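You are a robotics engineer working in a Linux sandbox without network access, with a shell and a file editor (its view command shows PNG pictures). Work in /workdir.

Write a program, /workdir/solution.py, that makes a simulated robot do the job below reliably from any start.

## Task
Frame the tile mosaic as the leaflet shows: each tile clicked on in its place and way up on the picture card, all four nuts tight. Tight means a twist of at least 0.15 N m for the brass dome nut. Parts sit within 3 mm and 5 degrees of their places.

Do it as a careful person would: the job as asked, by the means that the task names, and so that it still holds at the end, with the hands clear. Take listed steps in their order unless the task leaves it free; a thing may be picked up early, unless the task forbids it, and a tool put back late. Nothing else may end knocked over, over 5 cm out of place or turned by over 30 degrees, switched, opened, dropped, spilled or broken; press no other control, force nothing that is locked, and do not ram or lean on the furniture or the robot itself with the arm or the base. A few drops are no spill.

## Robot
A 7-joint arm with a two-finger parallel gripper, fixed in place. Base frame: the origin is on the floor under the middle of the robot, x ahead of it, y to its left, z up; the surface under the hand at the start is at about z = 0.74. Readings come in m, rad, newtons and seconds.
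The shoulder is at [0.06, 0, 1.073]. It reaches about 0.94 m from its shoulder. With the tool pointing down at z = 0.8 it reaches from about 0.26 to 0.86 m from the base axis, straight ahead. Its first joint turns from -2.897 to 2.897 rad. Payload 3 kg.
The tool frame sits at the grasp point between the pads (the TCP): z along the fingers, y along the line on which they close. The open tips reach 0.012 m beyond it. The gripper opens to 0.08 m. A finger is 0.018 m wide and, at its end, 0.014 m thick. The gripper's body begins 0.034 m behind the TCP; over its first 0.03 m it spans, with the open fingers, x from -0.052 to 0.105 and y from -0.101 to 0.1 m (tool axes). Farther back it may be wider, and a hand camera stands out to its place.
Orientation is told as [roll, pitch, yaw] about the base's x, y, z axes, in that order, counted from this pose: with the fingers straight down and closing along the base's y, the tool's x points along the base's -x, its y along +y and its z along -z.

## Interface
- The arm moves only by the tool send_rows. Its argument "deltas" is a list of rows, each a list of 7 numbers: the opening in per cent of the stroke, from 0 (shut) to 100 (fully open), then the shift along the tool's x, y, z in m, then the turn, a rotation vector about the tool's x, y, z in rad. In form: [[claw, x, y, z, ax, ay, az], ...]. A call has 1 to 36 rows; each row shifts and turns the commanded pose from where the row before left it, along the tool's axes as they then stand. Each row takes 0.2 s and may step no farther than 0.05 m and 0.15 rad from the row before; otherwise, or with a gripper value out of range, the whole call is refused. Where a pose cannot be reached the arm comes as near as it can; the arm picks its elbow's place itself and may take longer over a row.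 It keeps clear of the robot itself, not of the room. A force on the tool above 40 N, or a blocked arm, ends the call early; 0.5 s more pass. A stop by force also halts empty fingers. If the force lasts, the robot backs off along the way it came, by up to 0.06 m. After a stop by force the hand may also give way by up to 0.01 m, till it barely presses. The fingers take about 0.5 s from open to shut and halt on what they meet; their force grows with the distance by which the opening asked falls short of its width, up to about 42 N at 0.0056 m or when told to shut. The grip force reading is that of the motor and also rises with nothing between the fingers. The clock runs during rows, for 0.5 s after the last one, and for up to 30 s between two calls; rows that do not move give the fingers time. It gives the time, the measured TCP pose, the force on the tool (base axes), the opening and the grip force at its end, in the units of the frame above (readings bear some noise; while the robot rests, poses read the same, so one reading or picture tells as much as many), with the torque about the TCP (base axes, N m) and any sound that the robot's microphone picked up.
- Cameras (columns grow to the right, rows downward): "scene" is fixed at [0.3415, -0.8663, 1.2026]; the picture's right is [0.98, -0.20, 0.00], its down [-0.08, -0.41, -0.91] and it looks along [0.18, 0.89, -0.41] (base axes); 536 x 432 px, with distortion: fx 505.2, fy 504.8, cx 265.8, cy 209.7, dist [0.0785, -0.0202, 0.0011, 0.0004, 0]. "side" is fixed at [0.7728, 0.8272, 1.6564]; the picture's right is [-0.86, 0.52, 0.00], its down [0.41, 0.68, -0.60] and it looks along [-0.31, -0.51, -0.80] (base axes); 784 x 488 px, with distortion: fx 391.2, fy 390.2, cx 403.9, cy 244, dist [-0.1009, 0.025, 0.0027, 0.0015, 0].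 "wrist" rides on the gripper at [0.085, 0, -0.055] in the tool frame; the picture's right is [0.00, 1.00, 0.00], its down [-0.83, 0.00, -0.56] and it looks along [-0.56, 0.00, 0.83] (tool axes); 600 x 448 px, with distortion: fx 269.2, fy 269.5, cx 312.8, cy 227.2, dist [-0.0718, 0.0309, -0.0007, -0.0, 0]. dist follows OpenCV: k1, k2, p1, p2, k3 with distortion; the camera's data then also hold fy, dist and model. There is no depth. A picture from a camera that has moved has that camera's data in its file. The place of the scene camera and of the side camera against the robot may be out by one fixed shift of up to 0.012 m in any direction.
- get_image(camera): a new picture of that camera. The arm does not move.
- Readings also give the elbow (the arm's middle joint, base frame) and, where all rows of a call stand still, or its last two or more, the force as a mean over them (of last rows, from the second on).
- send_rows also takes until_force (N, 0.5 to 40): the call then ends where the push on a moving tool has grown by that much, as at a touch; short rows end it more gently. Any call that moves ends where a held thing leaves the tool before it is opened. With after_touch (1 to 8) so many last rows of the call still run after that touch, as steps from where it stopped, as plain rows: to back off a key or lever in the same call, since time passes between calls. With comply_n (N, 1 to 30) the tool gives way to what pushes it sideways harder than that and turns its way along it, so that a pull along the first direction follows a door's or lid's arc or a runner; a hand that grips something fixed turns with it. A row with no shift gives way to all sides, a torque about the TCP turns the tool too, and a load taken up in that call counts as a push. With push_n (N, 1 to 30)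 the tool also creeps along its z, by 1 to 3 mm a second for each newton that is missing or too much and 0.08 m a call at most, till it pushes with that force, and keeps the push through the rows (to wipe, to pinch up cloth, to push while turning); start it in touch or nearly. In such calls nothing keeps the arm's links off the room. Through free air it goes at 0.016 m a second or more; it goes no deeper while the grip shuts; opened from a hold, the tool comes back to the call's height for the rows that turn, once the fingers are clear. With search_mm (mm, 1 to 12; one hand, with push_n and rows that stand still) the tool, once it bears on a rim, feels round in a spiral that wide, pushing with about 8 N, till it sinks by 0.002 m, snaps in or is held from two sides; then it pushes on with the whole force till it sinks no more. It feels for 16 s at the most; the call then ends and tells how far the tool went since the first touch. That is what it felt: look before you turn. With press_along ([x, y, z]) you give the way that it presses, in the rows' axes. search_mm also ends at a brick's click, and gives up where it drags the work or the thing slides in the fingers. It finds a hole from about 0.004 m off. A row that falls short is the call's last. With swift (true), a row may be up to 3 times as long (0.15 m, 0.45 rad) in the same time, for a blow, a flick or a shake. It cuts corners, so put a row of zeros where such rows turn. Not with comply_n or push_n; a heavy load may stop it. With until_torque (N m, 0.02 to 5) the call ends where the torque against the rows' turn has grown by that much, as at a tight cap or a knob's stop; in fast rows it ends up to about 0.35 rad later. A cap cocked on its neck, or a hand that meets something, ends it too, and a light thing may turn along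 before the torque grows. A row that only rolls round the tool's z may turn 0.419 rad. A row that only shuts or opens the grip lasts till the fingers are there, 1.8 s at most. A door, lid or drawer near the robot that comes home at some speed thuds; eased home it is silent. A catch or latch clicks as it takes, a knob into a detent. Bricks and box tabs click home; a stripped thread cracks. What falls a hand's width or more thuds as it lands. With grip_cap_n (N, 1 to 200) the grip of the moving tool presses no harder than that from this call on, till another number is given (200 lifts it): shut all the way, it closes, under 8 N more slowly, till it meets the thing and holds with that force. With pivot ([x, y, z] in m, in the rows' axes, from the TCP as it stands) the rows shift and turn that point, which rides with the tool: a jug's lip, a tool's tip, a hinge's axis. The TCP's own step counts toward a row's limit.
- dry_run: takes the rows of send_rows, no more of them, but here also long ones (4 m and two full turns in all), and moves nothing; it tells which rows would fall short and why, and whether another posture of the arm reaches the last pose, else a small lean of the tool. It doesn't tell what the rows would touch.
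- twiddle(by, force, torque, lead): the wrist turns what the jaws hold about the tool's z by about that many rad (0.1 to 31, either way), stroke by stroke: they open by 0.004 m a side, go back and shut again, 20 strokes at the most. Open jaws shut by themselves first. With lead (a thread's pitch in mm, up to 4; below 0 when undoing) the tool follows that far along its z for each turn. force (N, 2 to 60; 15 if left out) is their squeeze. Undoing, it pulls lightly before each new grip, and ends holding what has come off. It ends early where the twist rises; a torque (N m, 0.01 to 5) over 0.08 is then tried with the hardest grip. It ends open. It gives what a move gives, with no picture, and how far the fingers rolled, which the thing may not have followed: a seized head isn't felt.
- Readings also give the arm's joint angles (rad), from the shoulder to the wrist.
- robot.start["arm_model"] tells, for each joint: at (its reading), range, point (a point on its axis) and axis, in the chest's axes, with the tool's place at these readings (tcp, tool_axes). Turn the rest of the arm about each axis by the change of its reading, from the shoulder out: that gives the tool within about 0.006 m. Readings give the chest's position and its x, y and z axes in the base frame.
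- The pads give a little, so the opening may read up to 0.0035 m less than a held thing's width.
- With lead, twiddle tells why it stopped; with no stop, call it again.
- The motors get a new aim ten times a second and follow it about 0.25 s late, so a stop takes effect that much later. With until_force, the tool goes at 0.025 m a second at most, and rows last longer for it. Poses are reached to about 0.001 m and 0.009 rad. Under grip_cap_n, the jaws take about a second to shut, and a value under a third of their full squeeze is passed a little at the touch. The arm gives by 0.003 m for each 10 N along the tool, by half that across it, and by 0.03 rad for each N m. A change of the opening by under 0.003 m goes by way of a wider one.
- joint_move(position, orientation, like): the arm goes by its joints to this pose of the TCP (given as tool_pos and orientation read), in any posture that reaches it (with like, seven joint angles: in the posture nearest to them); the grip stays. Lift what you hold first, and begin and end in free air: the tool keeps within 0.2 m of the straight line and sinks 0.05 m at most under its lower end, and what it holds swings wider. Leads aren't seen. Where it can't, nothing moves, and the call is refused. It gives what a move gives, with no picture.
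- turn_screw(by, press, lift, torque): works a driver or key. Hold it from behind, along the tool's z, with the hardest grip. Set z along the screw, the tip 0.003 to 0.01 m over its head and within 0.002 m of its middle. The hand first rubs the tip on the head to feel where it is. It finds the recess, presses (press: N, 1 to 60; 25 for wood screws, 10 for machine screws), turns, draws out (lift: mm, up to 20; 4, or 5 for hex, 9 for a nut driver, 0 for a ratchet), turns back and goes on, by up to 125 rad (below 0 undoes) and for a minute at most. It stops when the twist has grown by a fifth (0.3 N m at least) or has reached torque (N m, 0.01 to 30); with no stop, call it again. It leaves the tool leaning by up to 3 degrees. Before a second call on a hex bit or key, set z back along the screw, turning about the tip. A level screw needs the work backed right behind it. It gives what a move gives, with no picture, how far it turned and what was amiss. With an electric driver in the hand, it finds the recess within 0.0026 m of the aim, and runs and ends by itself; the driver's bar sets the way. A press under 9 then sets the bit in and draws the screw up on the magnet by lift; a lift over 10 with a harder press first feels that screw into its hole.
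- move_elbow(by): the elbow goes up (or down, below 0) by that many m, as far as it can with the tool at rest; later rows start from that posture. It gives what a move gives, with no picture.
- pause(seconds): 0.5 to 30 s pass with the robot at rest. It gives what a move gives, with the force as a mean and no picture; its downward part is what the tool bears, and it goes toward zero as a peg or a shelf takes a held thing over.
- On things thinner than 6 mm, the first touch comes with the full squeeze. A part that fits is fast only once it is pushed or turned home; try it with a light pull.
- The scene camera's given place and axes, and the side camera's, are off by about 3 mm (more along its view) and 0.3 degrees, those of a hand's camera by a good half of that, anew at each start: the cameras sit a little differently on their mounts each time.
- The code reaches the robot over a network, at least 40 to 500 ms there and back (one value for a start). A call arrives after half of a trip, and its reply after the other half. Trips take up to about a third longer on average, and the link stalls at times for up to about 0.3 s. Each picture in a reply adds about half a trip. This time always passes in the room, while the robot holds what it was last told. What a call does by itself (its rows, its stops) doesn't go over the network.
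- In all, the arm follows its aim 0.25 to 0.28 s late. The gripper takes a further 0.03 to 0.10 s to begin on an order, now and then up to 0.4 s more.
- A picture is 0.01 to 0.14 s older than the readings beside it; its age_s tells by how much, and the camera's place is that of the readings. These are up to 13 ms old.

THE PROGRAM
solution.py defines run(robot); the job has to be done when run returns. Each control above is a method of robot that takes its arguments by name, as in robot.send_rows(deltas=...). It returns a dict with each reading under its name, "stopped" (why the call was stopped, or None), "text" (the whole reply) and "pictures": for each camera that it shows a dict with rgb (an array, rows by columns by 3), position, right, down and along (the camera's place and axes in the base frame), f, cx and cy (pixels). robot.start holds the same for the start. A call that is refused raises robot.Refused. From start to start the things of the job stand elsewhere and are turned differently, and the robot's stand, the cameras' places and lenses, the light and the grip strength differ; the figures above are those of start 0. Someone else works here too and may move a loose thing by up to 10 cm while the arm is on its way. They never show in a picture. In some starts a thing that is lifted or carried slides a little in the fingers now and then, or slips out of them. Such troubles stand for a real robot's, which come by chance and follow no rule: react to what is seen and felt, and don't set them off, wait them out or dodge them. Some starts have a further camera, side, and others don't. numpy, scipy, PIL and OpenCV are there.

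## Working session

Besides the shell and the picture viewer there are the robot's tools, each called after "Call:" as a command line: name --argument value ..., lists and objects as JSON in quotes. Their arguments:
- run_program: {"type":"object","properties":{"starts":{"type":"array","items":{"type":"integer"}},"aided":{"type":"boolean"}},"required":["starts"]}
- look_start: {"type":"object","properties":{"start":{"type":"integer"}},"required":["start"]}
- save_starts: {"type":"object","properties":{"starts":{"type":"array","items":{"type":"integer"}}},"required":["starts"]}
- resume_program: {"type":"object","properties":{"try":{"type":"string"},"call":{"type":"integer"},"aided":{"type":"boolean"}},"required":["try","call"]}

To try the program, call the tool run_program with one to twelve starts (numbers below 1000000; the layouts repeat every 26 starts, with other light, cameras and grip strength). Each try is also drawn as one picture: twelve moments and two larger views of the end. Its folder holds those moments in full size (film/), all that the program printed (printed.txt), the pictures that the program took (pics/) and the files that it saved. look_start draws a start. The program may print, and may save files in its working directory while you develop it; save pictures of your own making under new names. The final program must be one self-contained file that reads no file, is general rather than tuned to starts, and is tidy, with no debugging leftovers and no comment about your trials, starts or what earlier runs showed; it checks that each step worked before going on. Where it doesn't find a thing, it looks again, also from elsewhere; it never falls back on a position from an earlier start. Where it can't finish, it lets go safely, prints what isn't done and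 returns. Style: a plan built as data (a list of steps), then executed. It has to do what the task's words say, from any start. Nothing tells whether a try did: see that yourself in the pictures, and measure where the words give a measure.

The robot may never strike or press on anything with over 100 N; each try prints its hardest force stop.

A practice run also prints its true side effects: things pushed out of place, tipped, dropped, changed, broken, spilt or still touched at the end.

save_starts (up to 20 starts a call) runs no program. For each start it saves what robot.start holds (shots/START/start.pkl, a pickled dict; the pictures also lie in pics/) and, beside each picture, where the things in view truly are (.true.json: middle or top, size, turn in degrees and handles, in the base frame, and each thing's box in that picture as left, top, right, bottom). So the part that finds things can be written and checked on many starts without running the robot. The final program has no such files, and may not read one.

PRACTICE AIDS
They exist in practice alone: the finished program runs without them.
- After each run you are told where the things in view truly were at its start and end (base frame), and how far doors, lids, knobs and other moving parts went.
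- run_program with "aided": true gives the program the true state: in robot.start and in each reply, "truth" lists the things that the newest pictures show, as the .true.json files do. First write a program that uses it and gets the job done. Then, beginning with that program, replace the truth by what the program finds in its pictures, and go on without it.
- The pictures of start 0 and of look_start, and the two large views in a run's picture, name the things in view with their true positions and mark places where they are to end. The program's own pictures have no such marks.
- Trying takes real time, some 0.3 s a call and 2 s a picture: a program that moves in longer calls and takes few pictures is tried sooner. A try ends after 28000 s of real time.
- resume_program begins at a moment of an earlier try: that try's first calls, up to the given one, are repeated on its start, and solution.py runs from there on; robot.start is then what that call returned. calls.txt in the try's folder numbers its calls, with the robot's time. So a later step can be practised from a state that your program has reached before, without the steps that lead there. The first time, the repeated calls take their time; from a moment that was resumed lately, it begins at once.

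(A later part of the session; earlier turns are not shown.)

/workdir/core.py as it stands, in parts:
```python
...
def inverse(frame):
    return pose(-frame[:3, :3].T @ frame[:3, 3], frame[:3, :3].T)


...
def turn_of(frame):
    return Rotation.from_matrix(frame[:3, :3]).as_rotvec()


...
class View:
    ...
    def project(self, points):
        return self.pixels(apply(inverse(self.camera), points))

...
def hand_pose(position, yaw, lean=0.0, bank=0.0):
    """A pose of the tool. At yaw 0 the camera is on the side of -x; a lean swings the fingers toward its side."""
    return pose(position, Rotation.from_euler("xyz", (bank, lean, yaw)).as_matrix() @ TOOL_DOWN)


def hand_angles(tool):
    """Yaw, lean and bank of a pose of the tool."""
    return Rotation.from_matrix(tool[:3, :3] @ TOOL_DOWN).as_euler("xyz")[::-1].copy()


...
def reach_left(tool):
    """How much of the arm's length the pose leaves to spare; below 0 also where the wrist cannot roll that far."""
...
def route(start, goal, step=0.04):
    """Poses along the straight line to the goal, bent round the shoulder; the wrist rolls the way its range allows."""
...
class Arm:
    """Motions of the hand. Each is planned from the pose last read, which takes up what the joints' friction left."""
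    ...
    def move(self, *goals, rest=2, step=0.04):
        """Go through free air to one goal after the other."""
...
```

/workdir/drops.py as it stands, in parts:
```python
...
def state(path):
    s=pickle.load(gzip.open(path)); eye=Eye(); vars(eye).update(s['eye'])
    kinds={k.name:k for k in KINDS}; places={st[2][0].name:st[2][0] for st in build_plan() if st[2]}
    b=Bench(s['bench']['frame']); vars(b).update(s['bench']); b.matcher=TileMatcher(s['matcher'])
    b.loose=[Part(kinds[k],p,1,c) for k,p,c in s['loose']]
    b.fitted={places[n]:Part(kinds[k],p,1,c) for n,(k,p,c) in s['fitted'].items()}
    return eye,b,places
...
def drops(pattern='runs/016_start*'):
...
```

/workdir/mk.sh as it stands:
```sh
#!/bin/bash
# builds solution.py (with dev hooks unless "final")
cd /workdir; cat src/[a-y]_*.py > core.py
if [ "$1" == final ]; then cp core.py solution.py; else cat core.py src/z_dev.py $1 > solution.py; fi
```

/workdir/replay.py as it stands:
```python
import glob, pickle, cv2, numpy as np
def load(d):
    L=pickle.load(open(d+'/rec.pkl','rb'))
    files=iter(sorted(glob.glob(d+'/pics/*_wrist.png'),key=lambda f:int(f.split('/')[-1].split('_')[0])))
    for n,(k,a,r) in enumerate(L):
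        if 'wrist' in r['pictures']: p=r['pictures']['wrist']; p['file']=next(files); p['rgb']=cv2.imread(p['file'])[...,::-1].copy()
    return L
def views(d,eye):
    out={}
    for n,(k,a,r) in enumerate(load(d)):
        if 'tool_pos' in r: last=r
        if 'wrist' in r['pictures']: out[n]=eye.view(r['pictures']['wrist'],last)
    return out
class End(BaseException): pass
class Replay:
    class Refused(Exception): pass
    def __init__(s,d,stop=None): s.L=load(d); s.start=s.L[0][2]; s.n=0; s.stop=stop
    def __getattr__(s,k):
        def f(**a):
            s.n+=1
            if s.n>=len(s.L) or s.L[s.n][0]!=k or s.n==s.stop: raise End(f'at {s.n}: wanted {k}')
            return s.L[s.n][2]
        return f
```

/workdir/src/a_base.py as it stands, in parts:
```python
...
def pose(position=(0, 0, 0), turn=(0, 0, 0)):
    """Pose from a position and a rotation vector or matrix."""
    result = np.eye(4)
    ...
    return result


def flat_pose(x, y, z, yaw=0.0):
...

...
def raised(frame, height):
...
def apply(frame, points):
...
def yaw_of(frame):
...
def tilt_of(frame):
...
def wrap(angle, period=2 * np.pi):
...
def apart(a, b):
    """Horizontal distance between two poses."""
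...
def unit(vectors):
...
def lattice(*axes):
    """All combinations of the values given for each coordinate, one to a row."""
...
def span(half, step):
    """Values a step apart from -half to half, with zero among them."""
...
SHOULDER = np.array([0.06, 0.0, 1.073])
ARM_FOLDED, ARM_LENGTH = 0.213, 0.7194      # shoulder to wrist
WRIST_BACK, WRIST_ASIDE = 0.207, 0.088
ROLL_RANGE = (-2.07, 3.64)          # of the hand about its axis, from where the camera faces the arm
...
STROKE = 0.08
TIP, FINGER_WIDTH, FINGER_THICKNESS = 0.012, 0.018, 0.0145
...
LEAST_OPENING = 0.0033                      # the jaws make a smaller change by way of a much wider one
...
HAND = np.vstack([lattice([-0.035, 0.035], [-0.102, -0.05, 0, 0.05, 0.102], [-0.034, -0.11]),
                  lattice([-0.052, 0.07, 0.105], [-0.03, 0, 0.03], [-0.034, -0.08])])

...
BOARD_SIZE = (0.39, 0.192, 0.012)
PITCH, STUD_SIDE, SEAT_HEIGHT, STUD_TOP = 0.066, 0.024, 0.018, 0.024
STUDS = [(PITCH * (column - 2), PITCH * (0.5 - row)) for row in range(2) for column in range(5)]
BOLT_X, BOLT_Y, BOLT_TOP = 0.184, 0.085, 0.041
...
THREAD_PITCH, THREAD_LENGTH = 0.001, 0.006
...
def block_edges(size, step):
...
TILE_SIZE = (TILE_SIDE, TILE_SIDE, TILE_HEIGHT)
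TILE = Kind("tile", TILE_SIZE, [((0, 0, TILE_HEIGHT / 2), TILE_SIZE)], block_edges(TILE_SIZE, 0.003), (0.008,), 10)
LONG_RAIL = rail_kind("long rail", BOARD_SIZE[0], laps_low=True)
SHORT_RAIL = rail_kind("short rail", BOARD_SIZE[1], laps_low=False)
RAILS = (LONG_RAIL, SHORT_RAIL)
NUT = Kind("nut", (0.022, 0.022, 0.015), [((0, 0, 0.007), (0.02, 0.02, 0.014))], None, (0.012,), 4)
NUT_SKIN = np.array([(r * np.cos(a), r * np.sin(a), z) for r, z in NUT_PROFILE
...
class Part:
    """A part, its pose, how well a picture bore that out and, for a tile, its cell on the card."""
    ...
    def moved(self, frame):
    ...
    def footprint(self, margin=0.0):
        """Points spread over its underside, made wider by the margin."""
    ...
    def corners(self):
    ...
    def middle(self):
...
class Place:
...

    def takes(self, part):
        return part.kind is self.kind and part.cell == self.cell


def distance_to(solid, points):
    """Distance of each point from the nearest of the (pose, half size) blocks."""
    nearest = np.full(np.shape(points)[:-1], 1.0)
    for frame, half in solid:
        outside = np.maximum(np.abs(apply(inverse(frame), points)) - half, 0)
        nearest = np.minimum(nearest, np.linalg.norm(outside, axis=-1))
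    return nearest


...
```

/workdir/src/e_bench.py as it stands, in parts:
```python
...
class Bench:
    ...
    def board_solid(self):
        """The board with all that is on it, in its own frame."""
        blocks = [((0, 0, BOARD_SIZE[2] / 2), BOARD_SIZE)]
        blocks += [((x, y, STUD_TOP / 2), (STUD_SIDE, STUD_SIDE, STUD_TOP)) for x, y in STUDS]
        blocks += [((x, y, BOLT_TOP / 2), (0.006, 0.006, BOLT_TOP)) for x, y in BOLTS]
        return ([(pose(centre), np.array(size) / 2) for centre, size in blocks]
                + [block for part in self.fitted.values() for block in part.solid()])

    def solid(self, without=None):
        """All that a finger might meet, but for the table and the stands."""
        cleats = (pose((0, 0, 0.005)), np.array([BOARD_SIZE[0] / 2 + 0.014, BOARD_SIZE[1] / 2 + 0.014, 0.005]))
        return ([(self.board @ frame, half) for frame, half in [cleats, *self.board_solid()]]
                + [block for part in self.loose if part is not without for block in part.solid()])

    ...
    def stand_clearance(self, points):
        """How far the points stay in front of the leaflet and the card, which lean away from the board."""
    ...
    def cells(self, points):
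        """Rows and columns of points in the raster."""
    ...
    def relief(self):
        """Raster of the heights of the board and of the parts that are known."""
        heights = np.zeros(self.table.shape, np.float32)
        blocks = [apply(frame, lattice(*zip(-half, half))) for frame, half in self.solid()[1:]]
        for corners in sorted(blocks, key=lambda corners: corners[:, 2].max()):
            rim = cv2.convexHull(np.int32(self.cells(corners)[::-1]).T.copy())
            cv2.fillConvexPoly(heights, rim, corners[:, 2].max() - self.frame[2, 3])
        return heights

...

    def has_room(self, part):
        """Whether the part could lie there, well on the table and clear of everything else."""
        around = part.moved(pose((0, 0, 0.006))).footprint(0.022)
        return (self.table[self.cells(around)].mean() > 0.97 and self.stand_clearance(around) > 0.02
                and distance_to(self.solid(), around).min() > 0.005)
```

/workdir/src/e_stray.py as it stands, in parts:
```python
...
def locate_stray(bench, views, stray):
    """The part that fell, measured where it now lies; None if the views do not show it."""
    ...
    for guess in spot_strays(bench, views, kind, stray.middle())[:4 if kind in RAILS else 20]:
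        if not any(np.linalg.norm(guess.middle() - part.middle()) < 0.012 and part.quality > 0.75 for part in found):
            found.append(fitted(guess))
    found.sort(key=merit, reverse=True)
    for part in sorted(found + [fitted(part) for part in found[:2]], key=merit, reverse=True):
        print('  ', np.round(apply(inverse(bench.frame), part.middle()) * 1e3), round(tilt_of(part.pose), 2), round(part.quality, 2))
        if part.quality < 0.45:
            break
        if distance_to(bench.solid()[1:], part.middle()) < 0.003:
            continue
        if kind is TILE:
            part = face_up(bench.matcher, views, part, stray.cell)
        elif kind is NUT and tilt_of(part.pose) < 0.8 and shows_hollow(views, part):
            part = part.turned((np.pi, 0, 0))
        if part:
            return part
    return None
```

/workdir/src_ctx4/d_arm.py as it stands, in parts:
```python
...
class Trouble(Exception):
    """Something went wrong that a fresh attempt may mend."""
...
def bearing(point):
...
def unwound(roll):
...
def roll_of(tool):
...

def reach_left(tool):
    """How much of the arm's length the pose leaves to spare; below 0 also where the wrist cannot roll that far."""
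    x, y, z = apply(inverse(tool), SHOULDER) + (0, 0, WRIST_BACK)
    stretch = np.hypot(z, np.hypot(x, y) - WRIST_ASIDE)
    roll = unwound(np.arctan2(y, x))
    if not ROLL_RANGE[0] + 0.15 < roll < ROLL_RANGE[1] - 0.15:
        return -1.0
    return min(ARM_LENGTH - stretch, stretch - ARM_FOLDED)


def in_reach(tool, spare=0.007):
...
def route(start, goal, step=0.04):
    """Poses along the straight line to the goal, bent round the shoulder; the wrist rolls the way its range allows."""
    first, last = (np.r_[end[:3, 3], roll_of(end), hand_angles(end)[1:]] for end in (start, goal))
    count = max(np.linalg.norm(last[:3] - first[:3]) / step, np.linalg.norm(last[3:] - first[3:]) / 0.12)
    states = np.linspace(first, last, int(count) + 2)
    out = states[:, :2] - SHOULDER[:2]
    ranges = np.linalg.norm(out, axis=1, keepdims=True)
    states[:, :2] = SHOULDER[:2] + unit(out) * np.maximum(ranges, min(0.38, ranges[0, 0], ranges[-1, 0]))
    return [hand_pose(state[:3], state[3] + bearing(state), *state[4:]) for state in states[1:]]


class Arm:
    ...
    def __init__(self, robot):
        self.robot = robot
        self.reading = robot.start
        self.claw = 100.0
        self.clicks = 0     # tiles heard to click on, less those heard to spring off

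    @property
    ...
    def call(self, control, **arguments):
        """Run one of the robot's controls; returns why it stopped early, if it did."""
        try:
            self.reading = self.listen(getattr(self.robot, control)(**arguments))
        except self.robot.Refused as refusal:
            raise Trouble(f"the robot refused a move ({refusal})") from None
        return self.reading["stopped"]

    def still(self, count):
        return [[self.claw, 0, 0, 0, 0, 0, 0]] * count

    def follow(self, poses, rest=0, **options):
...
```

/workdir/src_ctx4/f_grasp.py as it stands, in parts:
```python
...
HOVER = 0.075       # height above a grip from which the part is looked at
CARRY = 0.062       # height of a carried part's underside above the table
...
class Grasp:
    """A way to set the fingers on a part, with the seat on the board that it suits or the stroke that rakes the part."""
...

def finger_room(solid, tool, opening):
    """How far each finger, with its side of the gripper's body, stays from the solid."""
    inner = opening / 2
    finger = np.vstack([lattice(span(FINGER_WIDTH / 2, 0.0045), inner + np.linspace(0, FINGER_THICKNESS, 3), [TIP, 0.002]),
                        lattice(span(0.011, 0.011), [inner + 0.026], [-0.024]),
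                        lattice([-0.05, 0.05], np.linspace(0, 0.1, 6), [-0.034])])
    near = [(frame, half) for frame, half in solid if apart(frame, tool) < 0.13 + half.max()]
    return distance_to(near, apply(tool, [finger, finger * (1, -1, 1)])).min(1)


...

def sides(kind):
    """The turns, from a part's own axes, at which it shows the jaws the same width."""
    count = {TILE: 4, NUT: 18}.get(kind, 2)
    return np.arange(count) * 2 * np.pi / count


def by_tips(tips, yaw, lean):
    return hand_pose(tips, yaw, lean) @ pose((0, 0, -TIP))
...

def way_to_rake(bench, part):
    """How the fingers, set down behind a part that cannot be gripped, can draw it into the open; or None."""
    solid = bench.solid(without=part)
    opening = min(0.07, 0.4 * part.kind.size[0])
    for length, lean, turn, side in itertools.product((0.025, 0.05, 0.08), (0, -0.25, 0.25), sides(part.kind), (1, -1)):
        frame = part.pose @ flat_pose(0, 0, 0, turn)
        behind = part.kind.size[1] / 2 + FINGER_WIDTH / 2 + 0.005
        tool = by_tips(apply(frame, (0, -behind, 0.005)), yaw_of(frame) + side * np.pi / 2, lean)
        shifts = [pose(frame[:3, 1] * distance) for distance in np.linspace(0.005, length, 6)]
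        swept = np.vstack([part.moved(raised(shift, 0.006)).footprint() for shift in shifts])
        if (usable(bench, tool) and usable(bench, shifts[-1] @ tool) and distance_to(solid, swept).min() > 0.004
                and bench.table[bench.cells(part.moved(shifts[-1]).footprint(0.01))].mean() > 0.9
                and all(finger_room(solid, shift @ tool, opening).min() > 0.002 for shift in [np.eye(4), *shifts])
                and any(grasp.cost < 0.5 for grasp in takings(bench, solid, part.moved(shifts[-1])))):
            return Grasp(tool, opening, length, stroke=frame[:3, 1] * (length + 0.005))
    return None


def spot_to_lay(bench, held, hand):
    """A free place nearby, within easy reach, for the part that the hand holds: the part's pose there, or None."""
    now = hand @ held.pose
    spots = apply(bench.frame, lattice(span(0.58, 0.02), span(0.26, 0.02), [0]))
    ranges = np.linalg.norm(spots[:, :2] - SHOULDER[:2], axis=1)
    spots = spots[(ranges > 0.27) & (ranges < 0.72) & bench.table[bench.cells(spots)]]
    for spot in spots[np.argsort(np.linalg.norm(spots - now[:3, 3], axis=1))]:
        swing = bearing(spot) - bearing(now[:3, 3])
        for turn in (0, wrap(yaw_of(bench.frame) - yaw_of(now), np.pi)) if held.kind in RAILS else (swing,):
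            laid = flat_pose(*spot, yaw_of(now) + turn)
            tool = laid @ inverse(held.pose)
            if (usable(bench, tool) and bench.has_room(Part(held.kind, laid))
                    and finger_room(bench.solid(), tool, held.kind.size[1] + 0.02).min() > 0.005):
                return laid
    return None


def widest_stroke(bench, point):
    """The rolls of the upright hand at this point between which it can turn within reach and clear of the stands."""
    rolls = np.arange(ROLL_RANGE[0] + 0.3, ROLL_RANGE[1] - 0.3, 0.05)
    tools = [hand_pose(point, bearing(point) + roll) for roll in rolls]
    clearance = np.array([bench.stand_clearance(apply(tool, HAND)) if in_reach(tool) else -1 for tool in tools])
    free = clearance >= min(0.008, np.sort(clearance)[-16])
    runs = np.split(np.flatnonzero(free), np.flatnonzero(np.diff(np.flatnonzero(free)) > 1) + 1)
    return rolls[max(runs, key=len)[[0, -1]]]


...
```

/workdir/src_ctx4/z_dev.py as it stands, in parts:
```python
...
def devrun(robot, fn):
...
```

View /workdir/v/a.png

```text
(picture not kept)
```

```bash
cd /workdir
cat > ex23.py <<'E'
def fn(robot):
    arm=Arm(robot)
    def rows(poses):
        out=[]
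        for a,b in zip([arm.tool,*poses],poses):
            c=inverse(a)@b; out.append([100.,*c[:3,3].tolist(),*turn_of(c).tolist()])
        return out
    def dry(goal):
        r=robot.r.dry_run(deltas=rows(route(arm.tool,goal,.08)[1::2]+[goal])); return r
    arm.move(hand_pose((.5,0,.95),0))
    r=dry(hand_pose((.5,0,.8),0,.5)); print('!',{k:v for k,v in r.items() if k!='text'}); print('!',r['text'])
    r=dry(hand_pose((.3,0,.8),np.pi,.9)); print('!',{k:v for k,v in r.items() if k!='text'}); print('!',r['text'])
    r=dry(hand_pose((.95,0,.8),0,.0)); print('!',{k:v for k,v in r.items() if k!='text'}); print('!',r['text'])
    print(robot.start['arm_model'])
    res=[]
    for x in (.26,.3,.36,.44,.52,.6,.68):
        for name,yaw,lean,bank in [('up',0,0,0),('up',np.pi/2,0,0),('up',np.pi,0,0),('in',0,.5,0),('in',0,1.,0),('in',0,1.2,0),('side',np.pi/2,1.1,0),('out',np.pi,.4,0),('out',np.pi,.7,0),('out',np.pi,1.1,0),('neg',0,-.4,0),('bank',0,0,1.),('bank',0,0,-1.),('bank',np.pi/2,0,1.),('bank',np.pi/2,0,-1.)]:
            for z in (.77,.83):
                g=hand_pose((x,0,z),yaw,lean,bank); r=dry(g); res.append((g,r)); print(x,z,name,round(yaw,1),lean,bank,round(reach_left(g),3),r['text'][:300].replace('\n',' '))
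    pickle.dump(res,open('dry.pkl','wb'))
def run(robot): devrun(robot,fn)
E
./mk.sh ex23.py
```

```text
(no output)
```

Call:
run_program --starts '[0]'

```text
start 0: the program ran to its end; ended at 26 s after 214 calls; force stops 0; side effects: none; picture: runs/019_start0/film.png
truly, at the start (base frame, m): long frame rail middle [0.423, 0.177, 0.75], turned -90.0 degrees; short frame rail middle [0.634, 0.407, 0.75], turned -6.0 degrees; long frame rail middle [0.472, 0.104, 0.75], turned -88.0 degrees; short frame rail middle [0.676, -0.102, 0.75], turned -8.0 degrees; brass dome nut middle [0.393, 0.599, 0.747], turned -141.0 degrees; brass dome nut middle [0.412, 0.55, 0.747], turned 152.0 degrees; brass dome nut middle [0.424, -0.22, 0.747], turned 51.0 degrees; brass dome nut middle [0.522, -0.273, 0.747], turned -130.0 degrees; red poured tile middle [0.601, -0.4, 0.746], turned 86.0 degrees; orange poured tile middle [0.638, 0.5, 0.746], turned 60.0 degrees; yellow poured tile middle [0.629, -0.263, 0.746], turned -139.0 degrees; green poured tile middle [0.485, 0.423, 0.746], turned 4.0 degrees; teal poured tile middle [0.624, 0.662, 0.746], turned 58.0 degrees; purple poured tile middle [0.492, -0.153, 0.746], turned -62.0 degrees; pink poured tile middle [0.517, 0.626, 0.746], turned -124.0 degrees; white poured tile middle [0.432, -0.35, 0.746], turned -155.0 degrees
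truly, at the end (base frame, m): long frame rail middle [0.423, 0.177, 0.75], turned -90.0 degrees; short frame rail middle [0.634, 0.407, 0.75], turned -6.0 degrees; long frame rail middle [0.472, 0.104, 0.75], turned -88.0 degrees; short frame rail middle [0.676, -0.102, 0.75], turned -8.0 degrees; brass dome nut middle [0.393, 0.599, 0.747], turned -141.0 degrees; brass dome nut middle [0.412, 0.55, 0.747], turned 152.0 degrees; brass dome nut middle [0.424, -0.22, 0.747], turned 51.0 degrees; brass dome nut middle [0.522, -0.273, 0.747], turned -130.0 degrees; red poured tile middle [0.601, -0.4, 0.746], turned 86.0 degrees; orange poured tile middle [0.638, 0.5, 0.746], turned 60.0 degrees; yellow poured tile middle [0.629, -0.263, 0.746], turned -139.0 degrees; green poured tile middle [0.485, 0.423, 0.746], turned 4.0 degrees; teal poured tile middle [0.624, 0.662, 0.746], turned 58.0 degrees; purple poured tile middle [0.492, -0.153, 0.746], turned -62.0 degrees; pink poured tile middle [0.517, 0.626, 0.746], turned -124.0 degrees; white poured tile middle [0.432, -0.35, 0.746], turned -155.0 degrees
! {'stopped': None, 'every row is in reach': '', 'pictures': {}}
! every row is in reach
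! {'stopped': None, 'would fall short': 'row 12, 13, 14, 15 (row 12: joint 4 at its end (1 is at the shoulder); short by 0.017 m and 0.209 rad; no clear posture reaches the last pose from here; it doe! would fall short: row 12, 13, 14, 15 (row 12: joint 4 at its end (1 is at the shoulder); short by 0.017 m and 0.209 rad; no clear posture reaches the last pose from here; it does with the tool turne! {'stopped': None, 'would fall short': 'row 3, 4 (row 3: the arm is stretched; short by 0.086 m and 0.0 rad; no clear posture reaches the last pose from here)', 'pictures': {}}
! would fall short: row 3, 4 (row 3: the arm is stretched; short by 0.086 m and 0.0 rad; no clear posture reaches the last pose from here)
```

```bash
cd /workdir && cat > t34.py <<'E'
from core import *
import pickle,re
R=pickle.load(open('runs/019_start0/dry.pkl','rb'))
for g,r in R:
    w=r.get('would fall short'); m=reach_left(g)
    if bool(w)!=(m<.007):
        print(np.round(g[[0,2],3],2),np.round(hand_angles(g),1),round(m,3),w and re.sub(r'\(1 is at the shoulder\)|no clear posture reaches the last pose from here','',w[w.index('('):])[:110])
print(sum(1 for g,r in R if r.get('would fall short')),len(R))
E
python t34.py; grep -m1 -o "{'joints.*" runs/019_start0/log.txt | cut -c1-1500 || sed -n 8,9p runs/019_start0/log.txt | cut -c1-1500
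```

```text
[0.26 0.83] [0. 0. 1.] -0.001 None
[0.26 0.83] [ 0.  0. -1.] -0.001 None
[0.3  0.77] [0. 0. 0.] -0.033 None
[0.3  0.77] [1.6 0.  0. ] -0.033 None
[0.3  0.77] [3.1 0.4 0. ] -0.047 None
[0.3  0.77] [ 0.  -0.4  0. ] -0.047 None
[0.36 0.83] [0. 0. 0.] 0.002 None
[0.36 0.83] [1.6 0.  0. ] 0.002 None
[0.36 0.83] [3.1 0.  0. ] 0.002 None
[0.36 0.77] [3.1 0.4 0. ] -0.011 None
[0.36 0.83] [3.1 0.4 0. ] -0.05 None
[0.36 0.77] [3.1 0.7 0. ] 0.012 (row 14: joint 5 at its end ; short by 0.009 m and 0.122 rad; ; it does with the tool turned by [0.192, 0.0, 0
[0.36 0.77] [ 0.  -0.4  0. ] -0.011 None
[0.36 0.83] [ 0.  -0.4  0. ] -0.05 None
[0.44 0.83] [3.1 1.1 0. ] 0.033 (row 14: joint 5 at its end ; short by 0.008 m and 0.192 rad; ; it does with the tool turned by [0.122, 0.0, 0
[0.44 0.77] [ 1.6  0.  -1. ] 0.066 (row 8: joint 5 at its end ; short by 0.024 m and 0.227 rad; ; it does with the tool turned by [0.0, -0.262, 0
[0.44 0.83] [ 1.6  0.  -1. ] 0.046 (row 8: joint 5 at its end ; short by 0.015 m and 0.209 rad; ; it does with the tool turned by [0.0, -0.262, 0
[0.52 0.77] [3.1 1.1 0. ] 0.128 (row 14: joint 5 at its end ; short by 0.011 m and 0.192 rad; ; it does with the tool turned by [0.122, 0.0, 0
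[0.52 0.83] [3.1 1.1 0. ] 0.11 (row 14: joint 5 at its end ; short by 0.007 m and 0.192 rad; ; it does with the tool turned by [0.122, 0.0, 0
[0.52 0.77] [ 1.6  0.  -1. ] 0.14 (row 8: joint 5 at its end ; short by 0.022 m and 0.227 rad; ; it does with the tool turned by [0.0, -0.262, 0
[0.52 0.83] [ 1.6  0.  -1. ] 0.101 (row 8: joint 5 at its end ; short by 0.007 m and 0.105 rad; ; it does with the tool turned by [0.0, -0.262, 0
[0.6  0.77] [0.  1.2 0. ] 0.003 None
[0.6  0.77] [3.1 1.1 0. ] 0.203 (row 14: joint 5 at its end ; short by 0.013 m and 0.209 rad; ; it does with the tool turned by [0.122, 0.0, 0
[0.6  0.83] [3.1 1.1 0. ] 0.176 (row 14: joint 5 at its end ; short by 0.008 m and 0.175 rad; ; it does with the tool turned by [0.122, 0.0, 0
[0.6  0.77] [ 1.6  0.  -1. ] 0.201 (row 8: joint 5 at its end ; short by 0.018 m and 0.157 rad; ; it does with the tool turned by [0.0, -0.262, 0
[0.6  0.83] [ 1.6  0.  -1. ] 0.166 (row 8: joint 5 at its end ; short by 0.004 m and 0.035 rad; ; it does with the tool turned by [-0.105, -0.192
[0.68 0.77] [3.1 1.1 0. ] 0.23 (row 14: joint 5 at its end ; short by 0.014 m and 0.175 rad; ; it does with the tool turned by [0.122, 0.0, 0
[0.68 0.83] [3.1 1.1 0. ] 0.243 (row 14: joint 5 at its end ; short by 0.01 m and 0.157 rad; ; it does with the tool turned by [0.122, 0.0, 0.
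[0.68 0.77] [ 1.6  0.  -1. ] 0.241 (row 8: joint 5 at its end ; short by 0.013 m and 0.087 rad; ; it does with the tool turned by [0.0, -0.262, 0
54 210
```

```bash
cd /workdir && python - <<'E'
def sub(f,a,b):
    f='src/'+f; s=open(f).read(); assert s.count(a)==1,(f,a,s.count(a)); open(f,'w').write(s.replace(a,b))
sub('a_base.py','''                  lattice([-0.052, 0.07, 0.105], [-0.03, 0, 0.03], [-0.034, -0.08])])''','''                  lattice([-0.052, 0.07, 0.105], [-0.03, 0, 0.03], [-0.034, -0.08]),
                  lattice([-0.06, 0.06], [-0.06, 0.06], [-0.19, -0.27])])''')
sub('a_base.py','''PITCH, STUD_SIDE, SEAT_HEIGHT, STUD_TOP = 0.066, 0.024, 0.018, 0.024
''','''CLEATS = ([((x, y, 0.005), (length, 0.012, 0.01)) for x, length in ((-0.069, 0.06), (0, 0.024), (0.069, 0.06))
           for y in (-0.102, 0.102)] + [((x, 0, 0.005), (0.012, 0.06, 0.01)) for x in (-0.201, 0.201)])
PITCH, PLINTH_SIDE, STUD_SIDE, SEAT_HEIGHT, STUD_TOP = 0.066, 0.034, 0.024, 0.018, 0.024
''')
sub('a_base.py','block_edges(TILE_SIZE, 0.003), (0.008,), 10)','block_edges(TILE_SIZE, 0.003), (0.008, 0.005), 10)')
sub('a_base.py','None, (0.012,), 4)','None, (0.012, 0.009), 4)')
sub('a_base.py','''    def takes(self, part):
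        return part.kind is self.kind and part.cell == self.cell
''','''    def takes(self, part):
        return part.kind is self.kind and part.cell == self.cell

    def seats(self):
        """The poses in which a part may be put there; a nut is put on the end of its thread."""
        return [self.seat @ flat_pose(0, 0, THREAD_LENGTH if self.kind is NUT else 0, turn)
                for turn in ([0] if self.kind is TILE else sides(self.kind))]
''')
sub('a_base.py','''def distance_to(solid, points):''','''def sides(kind):
    """The turns, from a part's own axes, at which it shows the jaws the same width."""
    count = {TILE: 4, NUT: 18}.get(kind, 2)
    return np.arange(count) * 2 * np.pi / count


def distance_to(solid, points):''')
sub('e_bench.py','''        blocks = [((0, 0, BOARD_SIZE[2] / 2), BOARD_SIZE)]
        blocks += [((x, y, STUD_TOP / 2), (STUD_SIDE, STUD_SIDE, STUD_TOP)) for x, y in STUDS]
''','''        blocks = [((0, 0, BOARD_SIZE[2] / 2), BOARD_SIZE)]
        blocks += [((x, y, top / 2), (side, side, top)) for x, y in STUDS
                   for side, top in ((STUD_SIDE, STUD_TOP), (PLINTH_SIDE, SEAT_HEIGHT))]
''')
sub('e_bench.py','''        cleats = (pose((0, 0, 0.005)), np.array([BOARD_SIZE[0] / 2 + 0.014, BOARD_SIZE[1] / 2 + 0.014, 0.005]))
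        return ([(self.board @ frame, half) for frame, half in [cleats, *self.board_solid()]]
''','''        return ([(self.frame @ pose(centre), np.array(size) / 2) for centre, size in CLEATS]
                + [(self.board @ frame, half) for frame, half in self.board_solid()]
''')
sub('e_bench.py','for frame, half in self.solid()[1:]]','for frame, half in self.solid()]')
sub('e_stray.py','bench.solid()[1:]','bench.solid()')
sub('e_bench.py','''    def has_room(self, part):''','''    def lying_flat(self, part):
        """The part set level on the table if that is how it lies, else None."""
        if tilt_of(part.pose) > (0.35 if part.kind is NUT else 0.1) or part.pose[2, 3] > self.frame[2, 3] + 0.004:
            return None
        return Part(part.kind, flat_pose(*part.middle()[:2], self.frame[2, 3], yaw_of(part.pose)), part.quality, part.cell)

    def seat_under(self, part, place):
        """The part's pose on the board if it sits in the place, be it a nut that is not screwed down; else None."""
        on_board = inverse(self.board) @ part.pose
        if part.kind is NUT:
            height = on_board[2, 3] - place.seat[2, 3]
            on_bolt = apart(on_board, place.seat) < 0.003 and tilt_of(on_board) < 0.25 and height < THREAD_LENGTH + 0.002
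            return raised(place.seat, np.clip(height, 0, THREAD_LENGTH)) if on_bolt else None
        misses = [(seat, inverse(seat) @ on_board) for seat in place.seats()]
        return next((seat for seat, miss in misses
                     if np.linalg.norm(miss[:3, 3]) < 0.003 and np.linalg.norm(turn_of(miss)) < 0.08), None)

    def has_room(self, part):''')
# ---- arm
sub('d_arm.py','''def reach_left(tool):
    """How much of the arm's length the pose leaves to spare; below 0 also where the wrist cannot roll that far."""
    x, y, z = apply(inverse(tool), SHOULDER) + (0, 0, WRIST_BACK)
    stretch = np.hypot(z, np.hypot(x, y) - WRIST_ASIDE)
    roll = unwound(np.arctan2(y, x))
    if not ROLL_RANGE[0] + 0.15 < roll < ROLL_RANGE[1] - 0.15:
        return -1.0
    return min(ARM_LENGTH - stretch, stretch - ARM_FOLDED)
''','''def stretch(tool):
    """The distance from the shoulder to the wrist."""
    x, y, z = apply(inverse(tool), SHOULDER) + (0, 0, WRIST_BACK)
    return np.hypot(z, np.hypot(x, y) - WRIST_ASIDE)


def reach_left(tool):
    """How much of the arm's length the pose leaves to spare; below 0 also where the wrist cannot turn that far."""
    x, y, _ = apply(inverse(tool), SHOULDER)
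    outward = tool[:2, 2] @ unit(tool[:2, 3] - SHOULDER[:2])
    if outward > 0.68 or not ROLL_RANGE[0] + 0.15 < unwound(np.arctan2(y, x)) < ROLL_RANGE[1] - 0.15:
        return -1.0
    return min(ARM_LENGTH - stretch(tool), stretch(tool) - ARM_FOLDED)
''')
sub('d_arm.py','''    """Poses along the straight line to the goal, bent round the shoulder; the wrist rolls the way its range allows."""''',
'''    """Poses along the straight line to the goal, bent to stay within reach; the wrist rolls the way its range allows."""''')
sub('d_arm.py','''    return [hand_pose(state[:3], state[3] + bearing(state), *state[4:]) for state in states[1:]]
''','''    poses = [hand_pose(state[:3], state[3] + bearing(state), *state[4:]) for state in states[1:]]
    longest = max(ARM_LENGTH - 0.015, stretch(start), stretch(goal))
    return [pose((*(-1.1 * max(stretch(tool) - longest, 0) * way), 0)) @ tool for tool, way in zip(poses, unit(out[1:]))]
''')
sub('d_arm.py','''        self.clicks = 0     # tiles heard to click on, less those heard to spring off
''','''        self.load = None    # the opening at which the jaws hold a part
        self.clicks = 0     # tiles heard to click on, less those heard to spring off
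''')
sub('d_arm.py','''from None
        return self.reading["stopped"]
''','''from None
        if self.load and abs(self.width - self.load) > 0.004:
            self.load = None
            raise Trouble("the part has slipped from the jaws")
        return self.reading["stopped"]
''')
s=open('src/f_grasp.py').read()
a=s.index('def finger_room'); b=s.index('def way_to_rake')
s=s[:a]+'''def finger_points(opening):
    """Points on each finger, with its side of the gripper's body, in the tool's frame."""
    inner = opening / 2
    finger = np.vstack([lattice(span(FINGER_WIDTH / 2, 0.0045), inner + np.linspace(0, FINGER_THICKNESS, 3), [TIP, 0.002]),
                        lattice(span(0.011, 0.011), [inner + 0.026], [-0.024]),
                        lattice([-0.035, 0.035], np.linspace(0, 0.102, 7), [-0.034]),
                        lattice([-0.052, 0.06, 0.08, 0.105], [0, 0.015, 0.03], [-0.034])])
    return np.array([finger, finger * (1, -1, 1)])


def finger_room(solid, tool, opening):
    """How far each finger, with its side of the gripper's body, stays from the solid."""
    near = [(frame, half) for frame, half in solid if apart(frame, tool) < 0.13 + half.max()]
    return distance_to(near, apply(tool, finger_points(opening))).min(1)


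def shortfall(room, wanted):
    return 100 * np.maximum(wanted - room, 0).sum()


def by_tips(tips, yaw, lean, bank=0.0):
    return flat_pose(*tips, yaw) @ pose(turn=(bank, 0, 0)) @ hand_pose((0, 0, 0), 0, lean) @ pose((0, 0, -TIP))


def stances(part):
    """Frames at the part's middle, z about up and y along a line on which the jaws can hold it, with its size in each."""
    kind = part.kind
    for turn, over, aside in itertools.product(sides(kind), range(4), range(2 if kind in RAILS else 1)):
        relabel = pose(turn=(aside * np.pi / 2, 0, 0)) @ pose(turn=(0, over * np.pi / 2, 0))
        frame = part.pose @ flat_pose(0, 0, kind.size[2] / 2, turn) @ relabel
        if frame[2, 2] > 0.65 and abs(frame[2, 1]) < (0.2 if kind is NUT else 0.75):
            yield frame, np.abs(kind.size @ relabel[:3, :3])


def grips_on(part, table, leans, twists):
    """Poses of the tool on the part, each with the width across the jaws and how awkward it is.

    A twist is a skew and a bank against the part's sides, which the jaws take out as they shut.
    """
    kind = part.kind
    offsets = {TILE: span(0.014, 0.007), NUT: [0], SHORT_RAIL: span(0.04, 0.02), LONG_RAIL: span(0.08, 0.02)}[kind]
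    for (frame, size), offset, depth, lean, (skew, cant) in itertools.product(stances(part), offsets, kind.grip_depths, leans, twists):
        slope = np.arcsin(frame[2, 1])
        bank = np.clip(slope, -0.35, 0.35) + cant
        width = (size[1] / np.cos(skew) + (FINGER_WIDTH + 2 * abs(offset)) * np.tan(abs(skew))
                 + size[2] * abs(np.sin(bank - slope)))
        tips = apply(frame @ flat_pose(0, 0, 0, skew), (offset, 0, size[2] / 2 - depth))
        tool = by_tips(tips, np.arctan2(-frame[0, 1], frame[1, 1]) + skew, lean, bank)
        tool = raised(tool, max(0, table + 0.002 - apply(tool, finger_points(width + 0.018))[..., 2].min()))
        pads = apply(inverse(frame) @ tool, [(0, -size[1] / 2, TIP), (0, size[1] / 2, TIP)])
        if pads[:, 2].max() < size[2] / 2 - 0.0035 and abs(offset) < size[0] / 2:
            yield tool, width, (2 * abs(lean) + 3 * abs(skew) + 3 * abs(cant) + abs(bank) + 2 * abs(offset) / kind.size[0]
                                + 100 * (kind.grip_depths[0] - depth) * (0.6 if kind in RAILS else 2))


def usable(bench, tool):
    """Whether the hand can come down to this pose from above, clear of the stands."""
    return in_reach(tool) and in_reach(raised(tool, HOVER)) and bench.stand_clearance(apply(tool, HAND)) > 0.003


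def takings(bench, solid, part, leans=(0,), twists=((0, 0),)):
    """The ways to take the part for which there is reach and room beside the solid."""
    for tool, width, cost in grips_on(part, bench.frame[2, 3], leans, twists):
        if usable(bench, tool):
            cost += shortfall(bench.stand_clearance(apply(tool, HAND)), 0.015) + shortfall(reach_left(tool), 0.014)
            for slack, price in ((0.018, 0), (0.008, 0.25)):
                room = finger_room(solid, tool, width + slack).min() if width + slack <= STROKE else 0
                if room > 0.001:
                    yield Grasp(tool, width + slack, cost + price + shortfall(room, 0.006))
                if room > 0.006:
                    break


def gripped(part, tool):
    """The part, in the tool's frame, once the jaws have squared it and drawn it to their middle."""
    lying = inverse(tool) @ part.pose
    across = lying[1, :3]
    across = unit(across * ((1, 1, 0) if part.kind is NUT else np.abs(across) == np.abs(across).max()))
    held = Part(part.kind, pose(turn=np.cross(lying[:3, :3] @ across, (0, 1, 0))) @ lying, cell=part.cell)
    return held.moved(pose((0, -held.middle()[1], 0)))


def grasp_to_fit(bench, part, place, hand):
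    """The best upright grip that serves to put the part in its place, or None."""
    solid = [(bench.board @ frame, half) for frame, half in bench.board_solid()]
    options = []
    for grasp, seat in itertools.product(takings(bench, bench.solid(without=part), part), place.seats()):
        tool = bench.board @ seat @ inverse(part.pose) @ grasp.tool
        if in_reach(tool) and in_reach(raised(tool, CARRY)):
            room = 1.0 if part.kind is NUT else finger_room(solid, tool, part.kind.size[1] + LEAST_OPENING / 2)
            cost = (grasp.cost + shortfall(room, 0.006) + shortfall(bench.stand_clearance(apply(tool, HAND)), 0.012)
                    + 0.03 * abs(roll_of(grasp.tool) - roll_of(hand))
                    + part.kind.size[0] * abs(roll_of(tool) - roll_of(grasp.tool)))
            options.append(Grasp(grasp.tool, grasp.opening, cost, seat))
    return min(options, key=lambda grasp: grasp.cost, default=None)


RELEASES = np.array([hand_pose((0, 0, 0), 0, lean, bank) for lean, bank in lattice(np.arange(-7, 25) / 20, span(1.0, 0.05))])


def best_release(held):
    """How to lean and bank the hand so that the part it lets go of comes to lie right way up, or on the way to that.

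    Returns the tool's pose over the origin of a table that the part or the hand just touches, and how poor that is.
    """
    up = RELEASES[:, 2, :3]
    hand = np.vstack([HAND, *finger_points(held.kind.size[1] + 0.02)])
    heights = np.maximum(-(up @ held.corners().T).min(1), 0.002 - (up @ hand.T).min(1))
    tilts = np.arccos(np.clip(up @ held.pose[:3, 2], -1, 1))
    costs = np.maximum(tilts - 0.45, 0) + 0.2 * tilts + 8 * (heights + up @ held.middle())
    if held.kind in RAILS:
        costs += 3 * np.abs(up @ held.pose[:3, 0])
    best = costs.argmin()
    return raised(RELEASES[best], heights[best]), costs[best]


def grasp_to_fetch(bench, part):
    """The least awkward grip on a part that has to be moved or turned over before it can be fitted, or None."""
    twists = {TILE: lattice(span(0.4, 0.2), [0]), NUT: [(0, 0)]}.get(part.kind, lattice([0], span(0.3, 0.15)))
    options = takings(bench, bench.solid(without=part), part, (-0.35, -0.15, 0, 0.15, 0.3, 0.45, 0.58, 0.7), twists)
    return min(options, key=lambda grasp: grasp.cost + 5 * best_release(gripped(part, grasp.tool))[1], default=None)


'''+s[b:]
a=s.index('def spot_to_lay'); b=s.index('def widest_stroke')
s=s[:a]+'''def spot_to_lay(bench, held, hand):
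    """The tool's pose that sets the held part down on a free place nearby, within easy reach; or None."""
    release, solid = best_release(held)[0], bench.solid()
    now, lying = held.moved(hand), held.moved(release)
    to_spot = inverse(flat_pose(*lying.middle()[:2], 0, yaw_of(lying.pose) if held.kind in RAILS else 0)) @ release
    spots = apply(bench.frame, lattice(span(0.58, 0.02), span(0.26, 0.02), [0]))
    ranges = np.linalg.norm(spots[:, :2] - SHOULDER[:2], axis=1)
    spots = spots[(ranges > 0.33) & (ranges < 0.72) & bench.table[bench.cells(spots)]]
    spots = spots[np.argsort(np.linalg.norm(spots - now.middle(), axis=1))]
    for margin, spot in itertools.product((0.05, 0.022) if tilt_of(lying.pose) > 0.2 else (0.022,), spots):
        if held.kind in RAILS:
            yaws = [yaw_of(now.pose), *(yaw_of(bench.frame) + np.arange(4) * np.pi / 2)]
            yaws.sort(key=lambda yaw: abs(wrap(yaw - yaw_of(now.pose))))
        else:
            yaws = bearing(spot) + np.array([roll_of(hand), 0, 1.2, -1.2])
        for yaw in yaws:
            laid = flat_pose(*spot, yaw)
            tool = laid @ to_spot
            if (usable(bench, tool) and bench.has_room(Part(held.kind, laid), margin)
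                    and finger_room(solid, tool, held.kind.size[1] + 0.03).min() > 0.005):
                return tool
    return None


'''+s[b:]
open('src/f_grasp.py','w').write(s)
sub('e_bench.py','''    def has_room(self, part):
        """Whether the part could lie there, well on the table and clear of everything else."""
        around = part.moved(pose((0, 0, 0.006))).footprint(0.022)
''','''    def has_room(self, part, margin):
        """Whether the part could lie there, on the table and clear of everything else by the margin."""
        around = part.moved(pose((0, 0, 0.006))).footprint(margin)
''')
E
./mk.sh; cat t7.py; cat > t35.py <<'E'
from drops import *
import time,sys,io,contextlib,os,multiprocessing as mp
cv2.setNumThreads(1)
D=list(drops())
def loc(i):
    name,b,place,views,at,t=D[i]
    with contextlib.redirect_stdout(io.StringIO()): return locate_stray(b,views,Part(place.kind,pose(at),cell=place.cell)).pose
if not os.path.exists('strays.pkl'): pickle.dump(mp.Pool(2).map(loc,range(len(D))),open('strays.pkl','wb'))
P=pickle.load(open('strays.pkl','rb'))
for i,(name,b,place,views,at,t) in enumerate(D):
    p=Part(place.kind,P[i],cell=place.cell); t0=time.time(); flat=b.lying_flat(p); p=flat or p; b.loose.append(p)
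    g=grasp_to_fetch(b,p); b.loose.remove(p)
    if not g: print(i,place.kind.name,'flat' if flat else '','NO GRASP'); continue
    h=gripped(p,g.tool); t1=time.time(); tool=spot_to_lay(b,h,g.tool)
    print(i,place.kind.name,'flat' if flat else '',round(tilt_of(p.pose),2),'grip',np.round(hand_angles(g.tool)[1:],2),round(g.cost,2),round(g.opening*1e3),
      'NO SPOT' if tool is None else ('rel',np.round(hand_angles(tool)[1:],2),'tilt',round(tilt_of(tool@h.pose),2),'gap',round((h.moved(tool).corners()[:,2].min()-b.frame[2,3])*1e3),'d',round(apart(tool,g.tool),2)),round(t1-t0,1),round(time.time()-t1,1))
E
OMP_NUM_THREADS=1 python t35.py | sed 's/np.float64//g; s/array//g'
```

```text
from core import *
import lib,glob,pickle,time,replay,json,sys
from truth import *
np.set_printoptions(precision=3,suppress=True,linewidth=200)
cal=pickle.load(open('cal.pkl','rb')); ims=[]
for d,(b,m) in list(cal.items()):
    eye=Eye(); eye.mount=m; V=list(replay.views(d,eye).values()); t=time.time()
    B=Bench(b); B.matcher=TileMatcher(read_card(V[-1])); B.map_table(V[-7:]); B.take_stock(V[-7:-4])
    T=truth(int(d[-2:])); err=[min(np.linalg.norm(p.middle()[:2]-q[:2]) for p in B.loose) for n,q,y in T]
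    print(d[-2:],[B.lacking(k) for k in KINDS],np.sort(err)[-3:],round(time.time()-t,1))
    t=time.time(); hand=V[-1].tool; out=[]
    for _,f,a in build_plan()[4:]:
        if f is not Job.put_on: continue
        pl=a[0]; ps=[p for p in B.loose if pl.takes(p)]
        if not ps: out.append('MISSING'); continue
        o=[(g,p) for p in ps if (g:=grasp_to_fit(B,p,pl,hand))]
        if o: g,p=min(o,key=lambda x:x[0].cost); out.append(f'{g.cost:.1f}'); B.loose.remove(p)
        else:
            p=ps[0]; g=grasp_to_fetch(B,p); r=None if g else way_to_rake(B,p); B.loose.remove(p)
            if g is None: out.append(f'RAKE{r.cost}/{hand_angles(r.tool)[1]:.2f}' if r else 'NOGRASP')
            else:
                l=spot_to_lay(B,p.moved(inverse(g.tool)),g.tool)
                g2=l is not None and grasp_to_fit(B,Part(p.kind,l,cell=p.cell),pl,hand)
                out.append(f'F{g.cost:.1f}/{hand_angles(g.tool)[1]:.2f}/'+(f'{apart(l,p.pose):.2f}/{g2.cost:.1f}' if g2 else f'NOSPOT{l is None}'))
        B.fitted[pl]=Part(pl.kind,pl.seat,cell=pl.cell)
    print('    ',' '.join(out),round(time.time()-t,1))
0 long rail  3.07 grip [0.   0.07] 0.18 40 ('rel', ([ 0., -1.]), 'tilt', (2.14), 'gap', 49, 'd', (0.34)) 4.0 1.0
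1 short rail flat 0.0 grip [0. 0.] 0.41 40 ('rel', ([0., 0.]), 'tilt', (0.0), 'gap', 0, 'd', (0.02)) 3.4 0.0
2 nut flat 0.0 grip [0. 0.] 0.0 40 ('rel', ([0., 0.]), 'tilt', (0.0), 'gap', 0, 'd', (0.02)) 0.7 0.0
3 nut flat NO GRASP
4 tile  0.04 grip [0.   0.01] 0.25 68 ('rel', ([-0.05, -0.  ]), 'tilt', (0.02), 'gap', 0, 'd', (0.26)) 5.4 1.0
5 tile  0.15 grip [ 0.   -0.11] 0.72 58 ('rel', ([0.1, 0. ]), 'tilt', (0.0), 'gap', 0, 'd', (0.2)) 4.1 0.8
6 tile  0.17 grip [0.   0.09] 0.17 68 ('rel', ([-0.15,  0.  ]), 'tilt', (0.01), 'gap', 0, 'd', (0.13)) 3.8 0.5
7 tile  0.39 grip [0.   0.11] 0.11 68 ('rel', ([-0.35,  0.  ]), 'tilt', (0.03), 'gap', 0, 'd', (0.1)) 3.0 0.2
8 tile  0.16 grip [ 0.   -0.01] 1.64 68 ('rel', ([-0.15,  0.  ]), 'tilt', (0.01), 'gap', 0, 'd', (0.19)) 4.1 0.8
9 tile  0.17 grip [ 0.   -0.05] 0.27 68 ('rel', ([0.15, 0.  ]), 'tilt', (0.01), 'gap', 0, 'd', (0.1)) 4.2 0.3
10 tile  0.29 grip [ 0.   -0.02] 0.12 68 ('rel', ([0.3, 0. ]), 'tilt', (0.01), 'gap', 0, 'd', (0.2)) 4.6 0.4
11 tile  0.31 grip [0.   0.02] 0.18 68 ('rel', ([0.3, 0. ]), 'tilt', (0.01), 'gap', 0, 'd', (0.24)) 4.1 0.8
12 tile  1.57 grip [-0.15 -0.01] 0.31 68 ('rel', ([1., 0.]), 'tilt', (0.42), 'gap', 0, 'd', (0.2)) 0.7 1.0
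13 tile  0.0 grip [0. 0.] 0.0 68 ('rel', ([0., 0.]), 'tilt', (0.0), 'gap', 0, 'd', (0.08)) 4.3 0.3
14 long rail  NO GRASP
15 short rail  1.55 grip [0.   0.02] 0.5 38 ('rel', ([0., 1.]), 'tilt', (0.57), 'gap', 46, 'd', (0.06)) 2.5 0.1
16 nut  1.63 grip [ 0.   -0.16] 0.16 40 ('rel', ([1.2, 0. ]), 'tilt', (0.43), 'gap', 23, 'd', (0.04)) 0.2 0.0
17 nut flat 0.0 grip [0. 0.] 0.25 40 ('rel', ([0., 0.]), 'tilt', (0.0), 'gap', 0, 'd', (0.03)) 0.7 0.0
18 nut  3.11 grip [-0.35  0.03] 0.73 40 ('rel', ([ 1.2, -1. ]), 'tilt', (1.41), 'gap', 44, 'd', (0.0)) 0.6 0.0
19 nut  0.1 grip [ 0.   -0.03] 0.45 40 ('rel', ([0.1, 0. ]), 'tilt', (0.01), 'gap', 0, 'd', (0.1)) 1.0 0.1
20 nut  0.03 grip [ 0.   -0.03] 0.41 40 ('rel', ([0., 0.]), 'tilt', (0.01), 'gap', 0, 'd', (0.1)) 0.9 0.0
21 tile  0.2 grip [ 0.15 -0.13] 1.45 68 ('rel', ([0., 0.]), 'tilt', (0.0), 'gap', 0, 'd', (0.23)) 4.2 0.8
22 tile  0.28 grip [ 0.   -0.01] 0.01 68 ('rel', ([0.3, 0. ]), 'tilt', (0.02), 'gap', 0, 'd', (0.04)) 2.2 0.0
23 tile flat 0.0 grip [0. 0.] 0.0 68 ('rel', ([0., 0.]), 'tilt', (0.0), 'gap', 0, 'd', (0.15)) 3.3 1.0
24 tile  0.22 grip [ 0.   -0.12] 0.49 68 ('rel', ([0.2, 0. ]), 'tilt', (0.01), 'gap', 0, 'd', (0.25)) 5.0 1.5
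```

```bash
cd /workdir && python - <<'E'
def sub(f,a,b):
    f='src/'+f; s=open(f).read(); assert s.count(a)==1,(f,a,s.count(a)); open(f,'w').write(s.replace(a,b))
sub('f_grasp.py','''    if held.kind in RAILS:
        costs += 3 * np.abs(up @ held.pose[:3, 0])
''','''    costs += 3 * np.abs(up @ held.pose[:3, 0]) if held.kind in RAILS else np.abs(up[:, 1]) ** 2
''')
sub('f_grasp.py','grasp.cost + 5 * best_release','grasp.cost + 10 * best_release')
E
./mk.sh; cat > t36.py <<'E'
from drops import *
D=list(drops()); P=pickle.load(open('strays.pkl','rb')); ims=[]
for i in (3,14):
    name,b,place,views,at,t=D[i]; p=Part(place.kind,P[i],cell=place.cell); v=views[1]; im=np.uint8(v.rgb).copy()
    for q in b.loose+[p]:
        for x,y in v.project(q.corners()): cv2.circle(im,(int(x),int(y)),1,(255,0,0) if q is p else (0,0,255),-1)
    ims.append(im); print([(q.kind.name,np.round(apply(inverse(b.frame),q.middle())*1e3).tolist()) for q in b.loose+[p]])
cv2.imwrite('v/a.png',np.hstack(ims)[...,::-1])
E
python t36.py
```

```text
[('long rail', [-101.0, -206.0, 10.0]), ('short rail', [255.0, -10.0, 10.0]), ('nut', [-317.0, 62.0, 7.0]), ('nut', [320.0, 71.0, 7.0]), ('nut', [208.0, 61.0, 8.0])]
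[('long rail', [12.0, -146.0, 10.0]), ('short rail', [319.0, 111.0, 10.0]), ('short rail', [-299.0, -34.0, 10.0]), ('nut', [-218.0, -152.0, 7.0]), ('nut', [463.0, -231.0, 7.0]), ('nut', [262.0, -227.0, 7.0]), ('nut', [-326.0, -243.0, 7.0]), ('long rail', [-15.0, -124.0, 15.0])]
```

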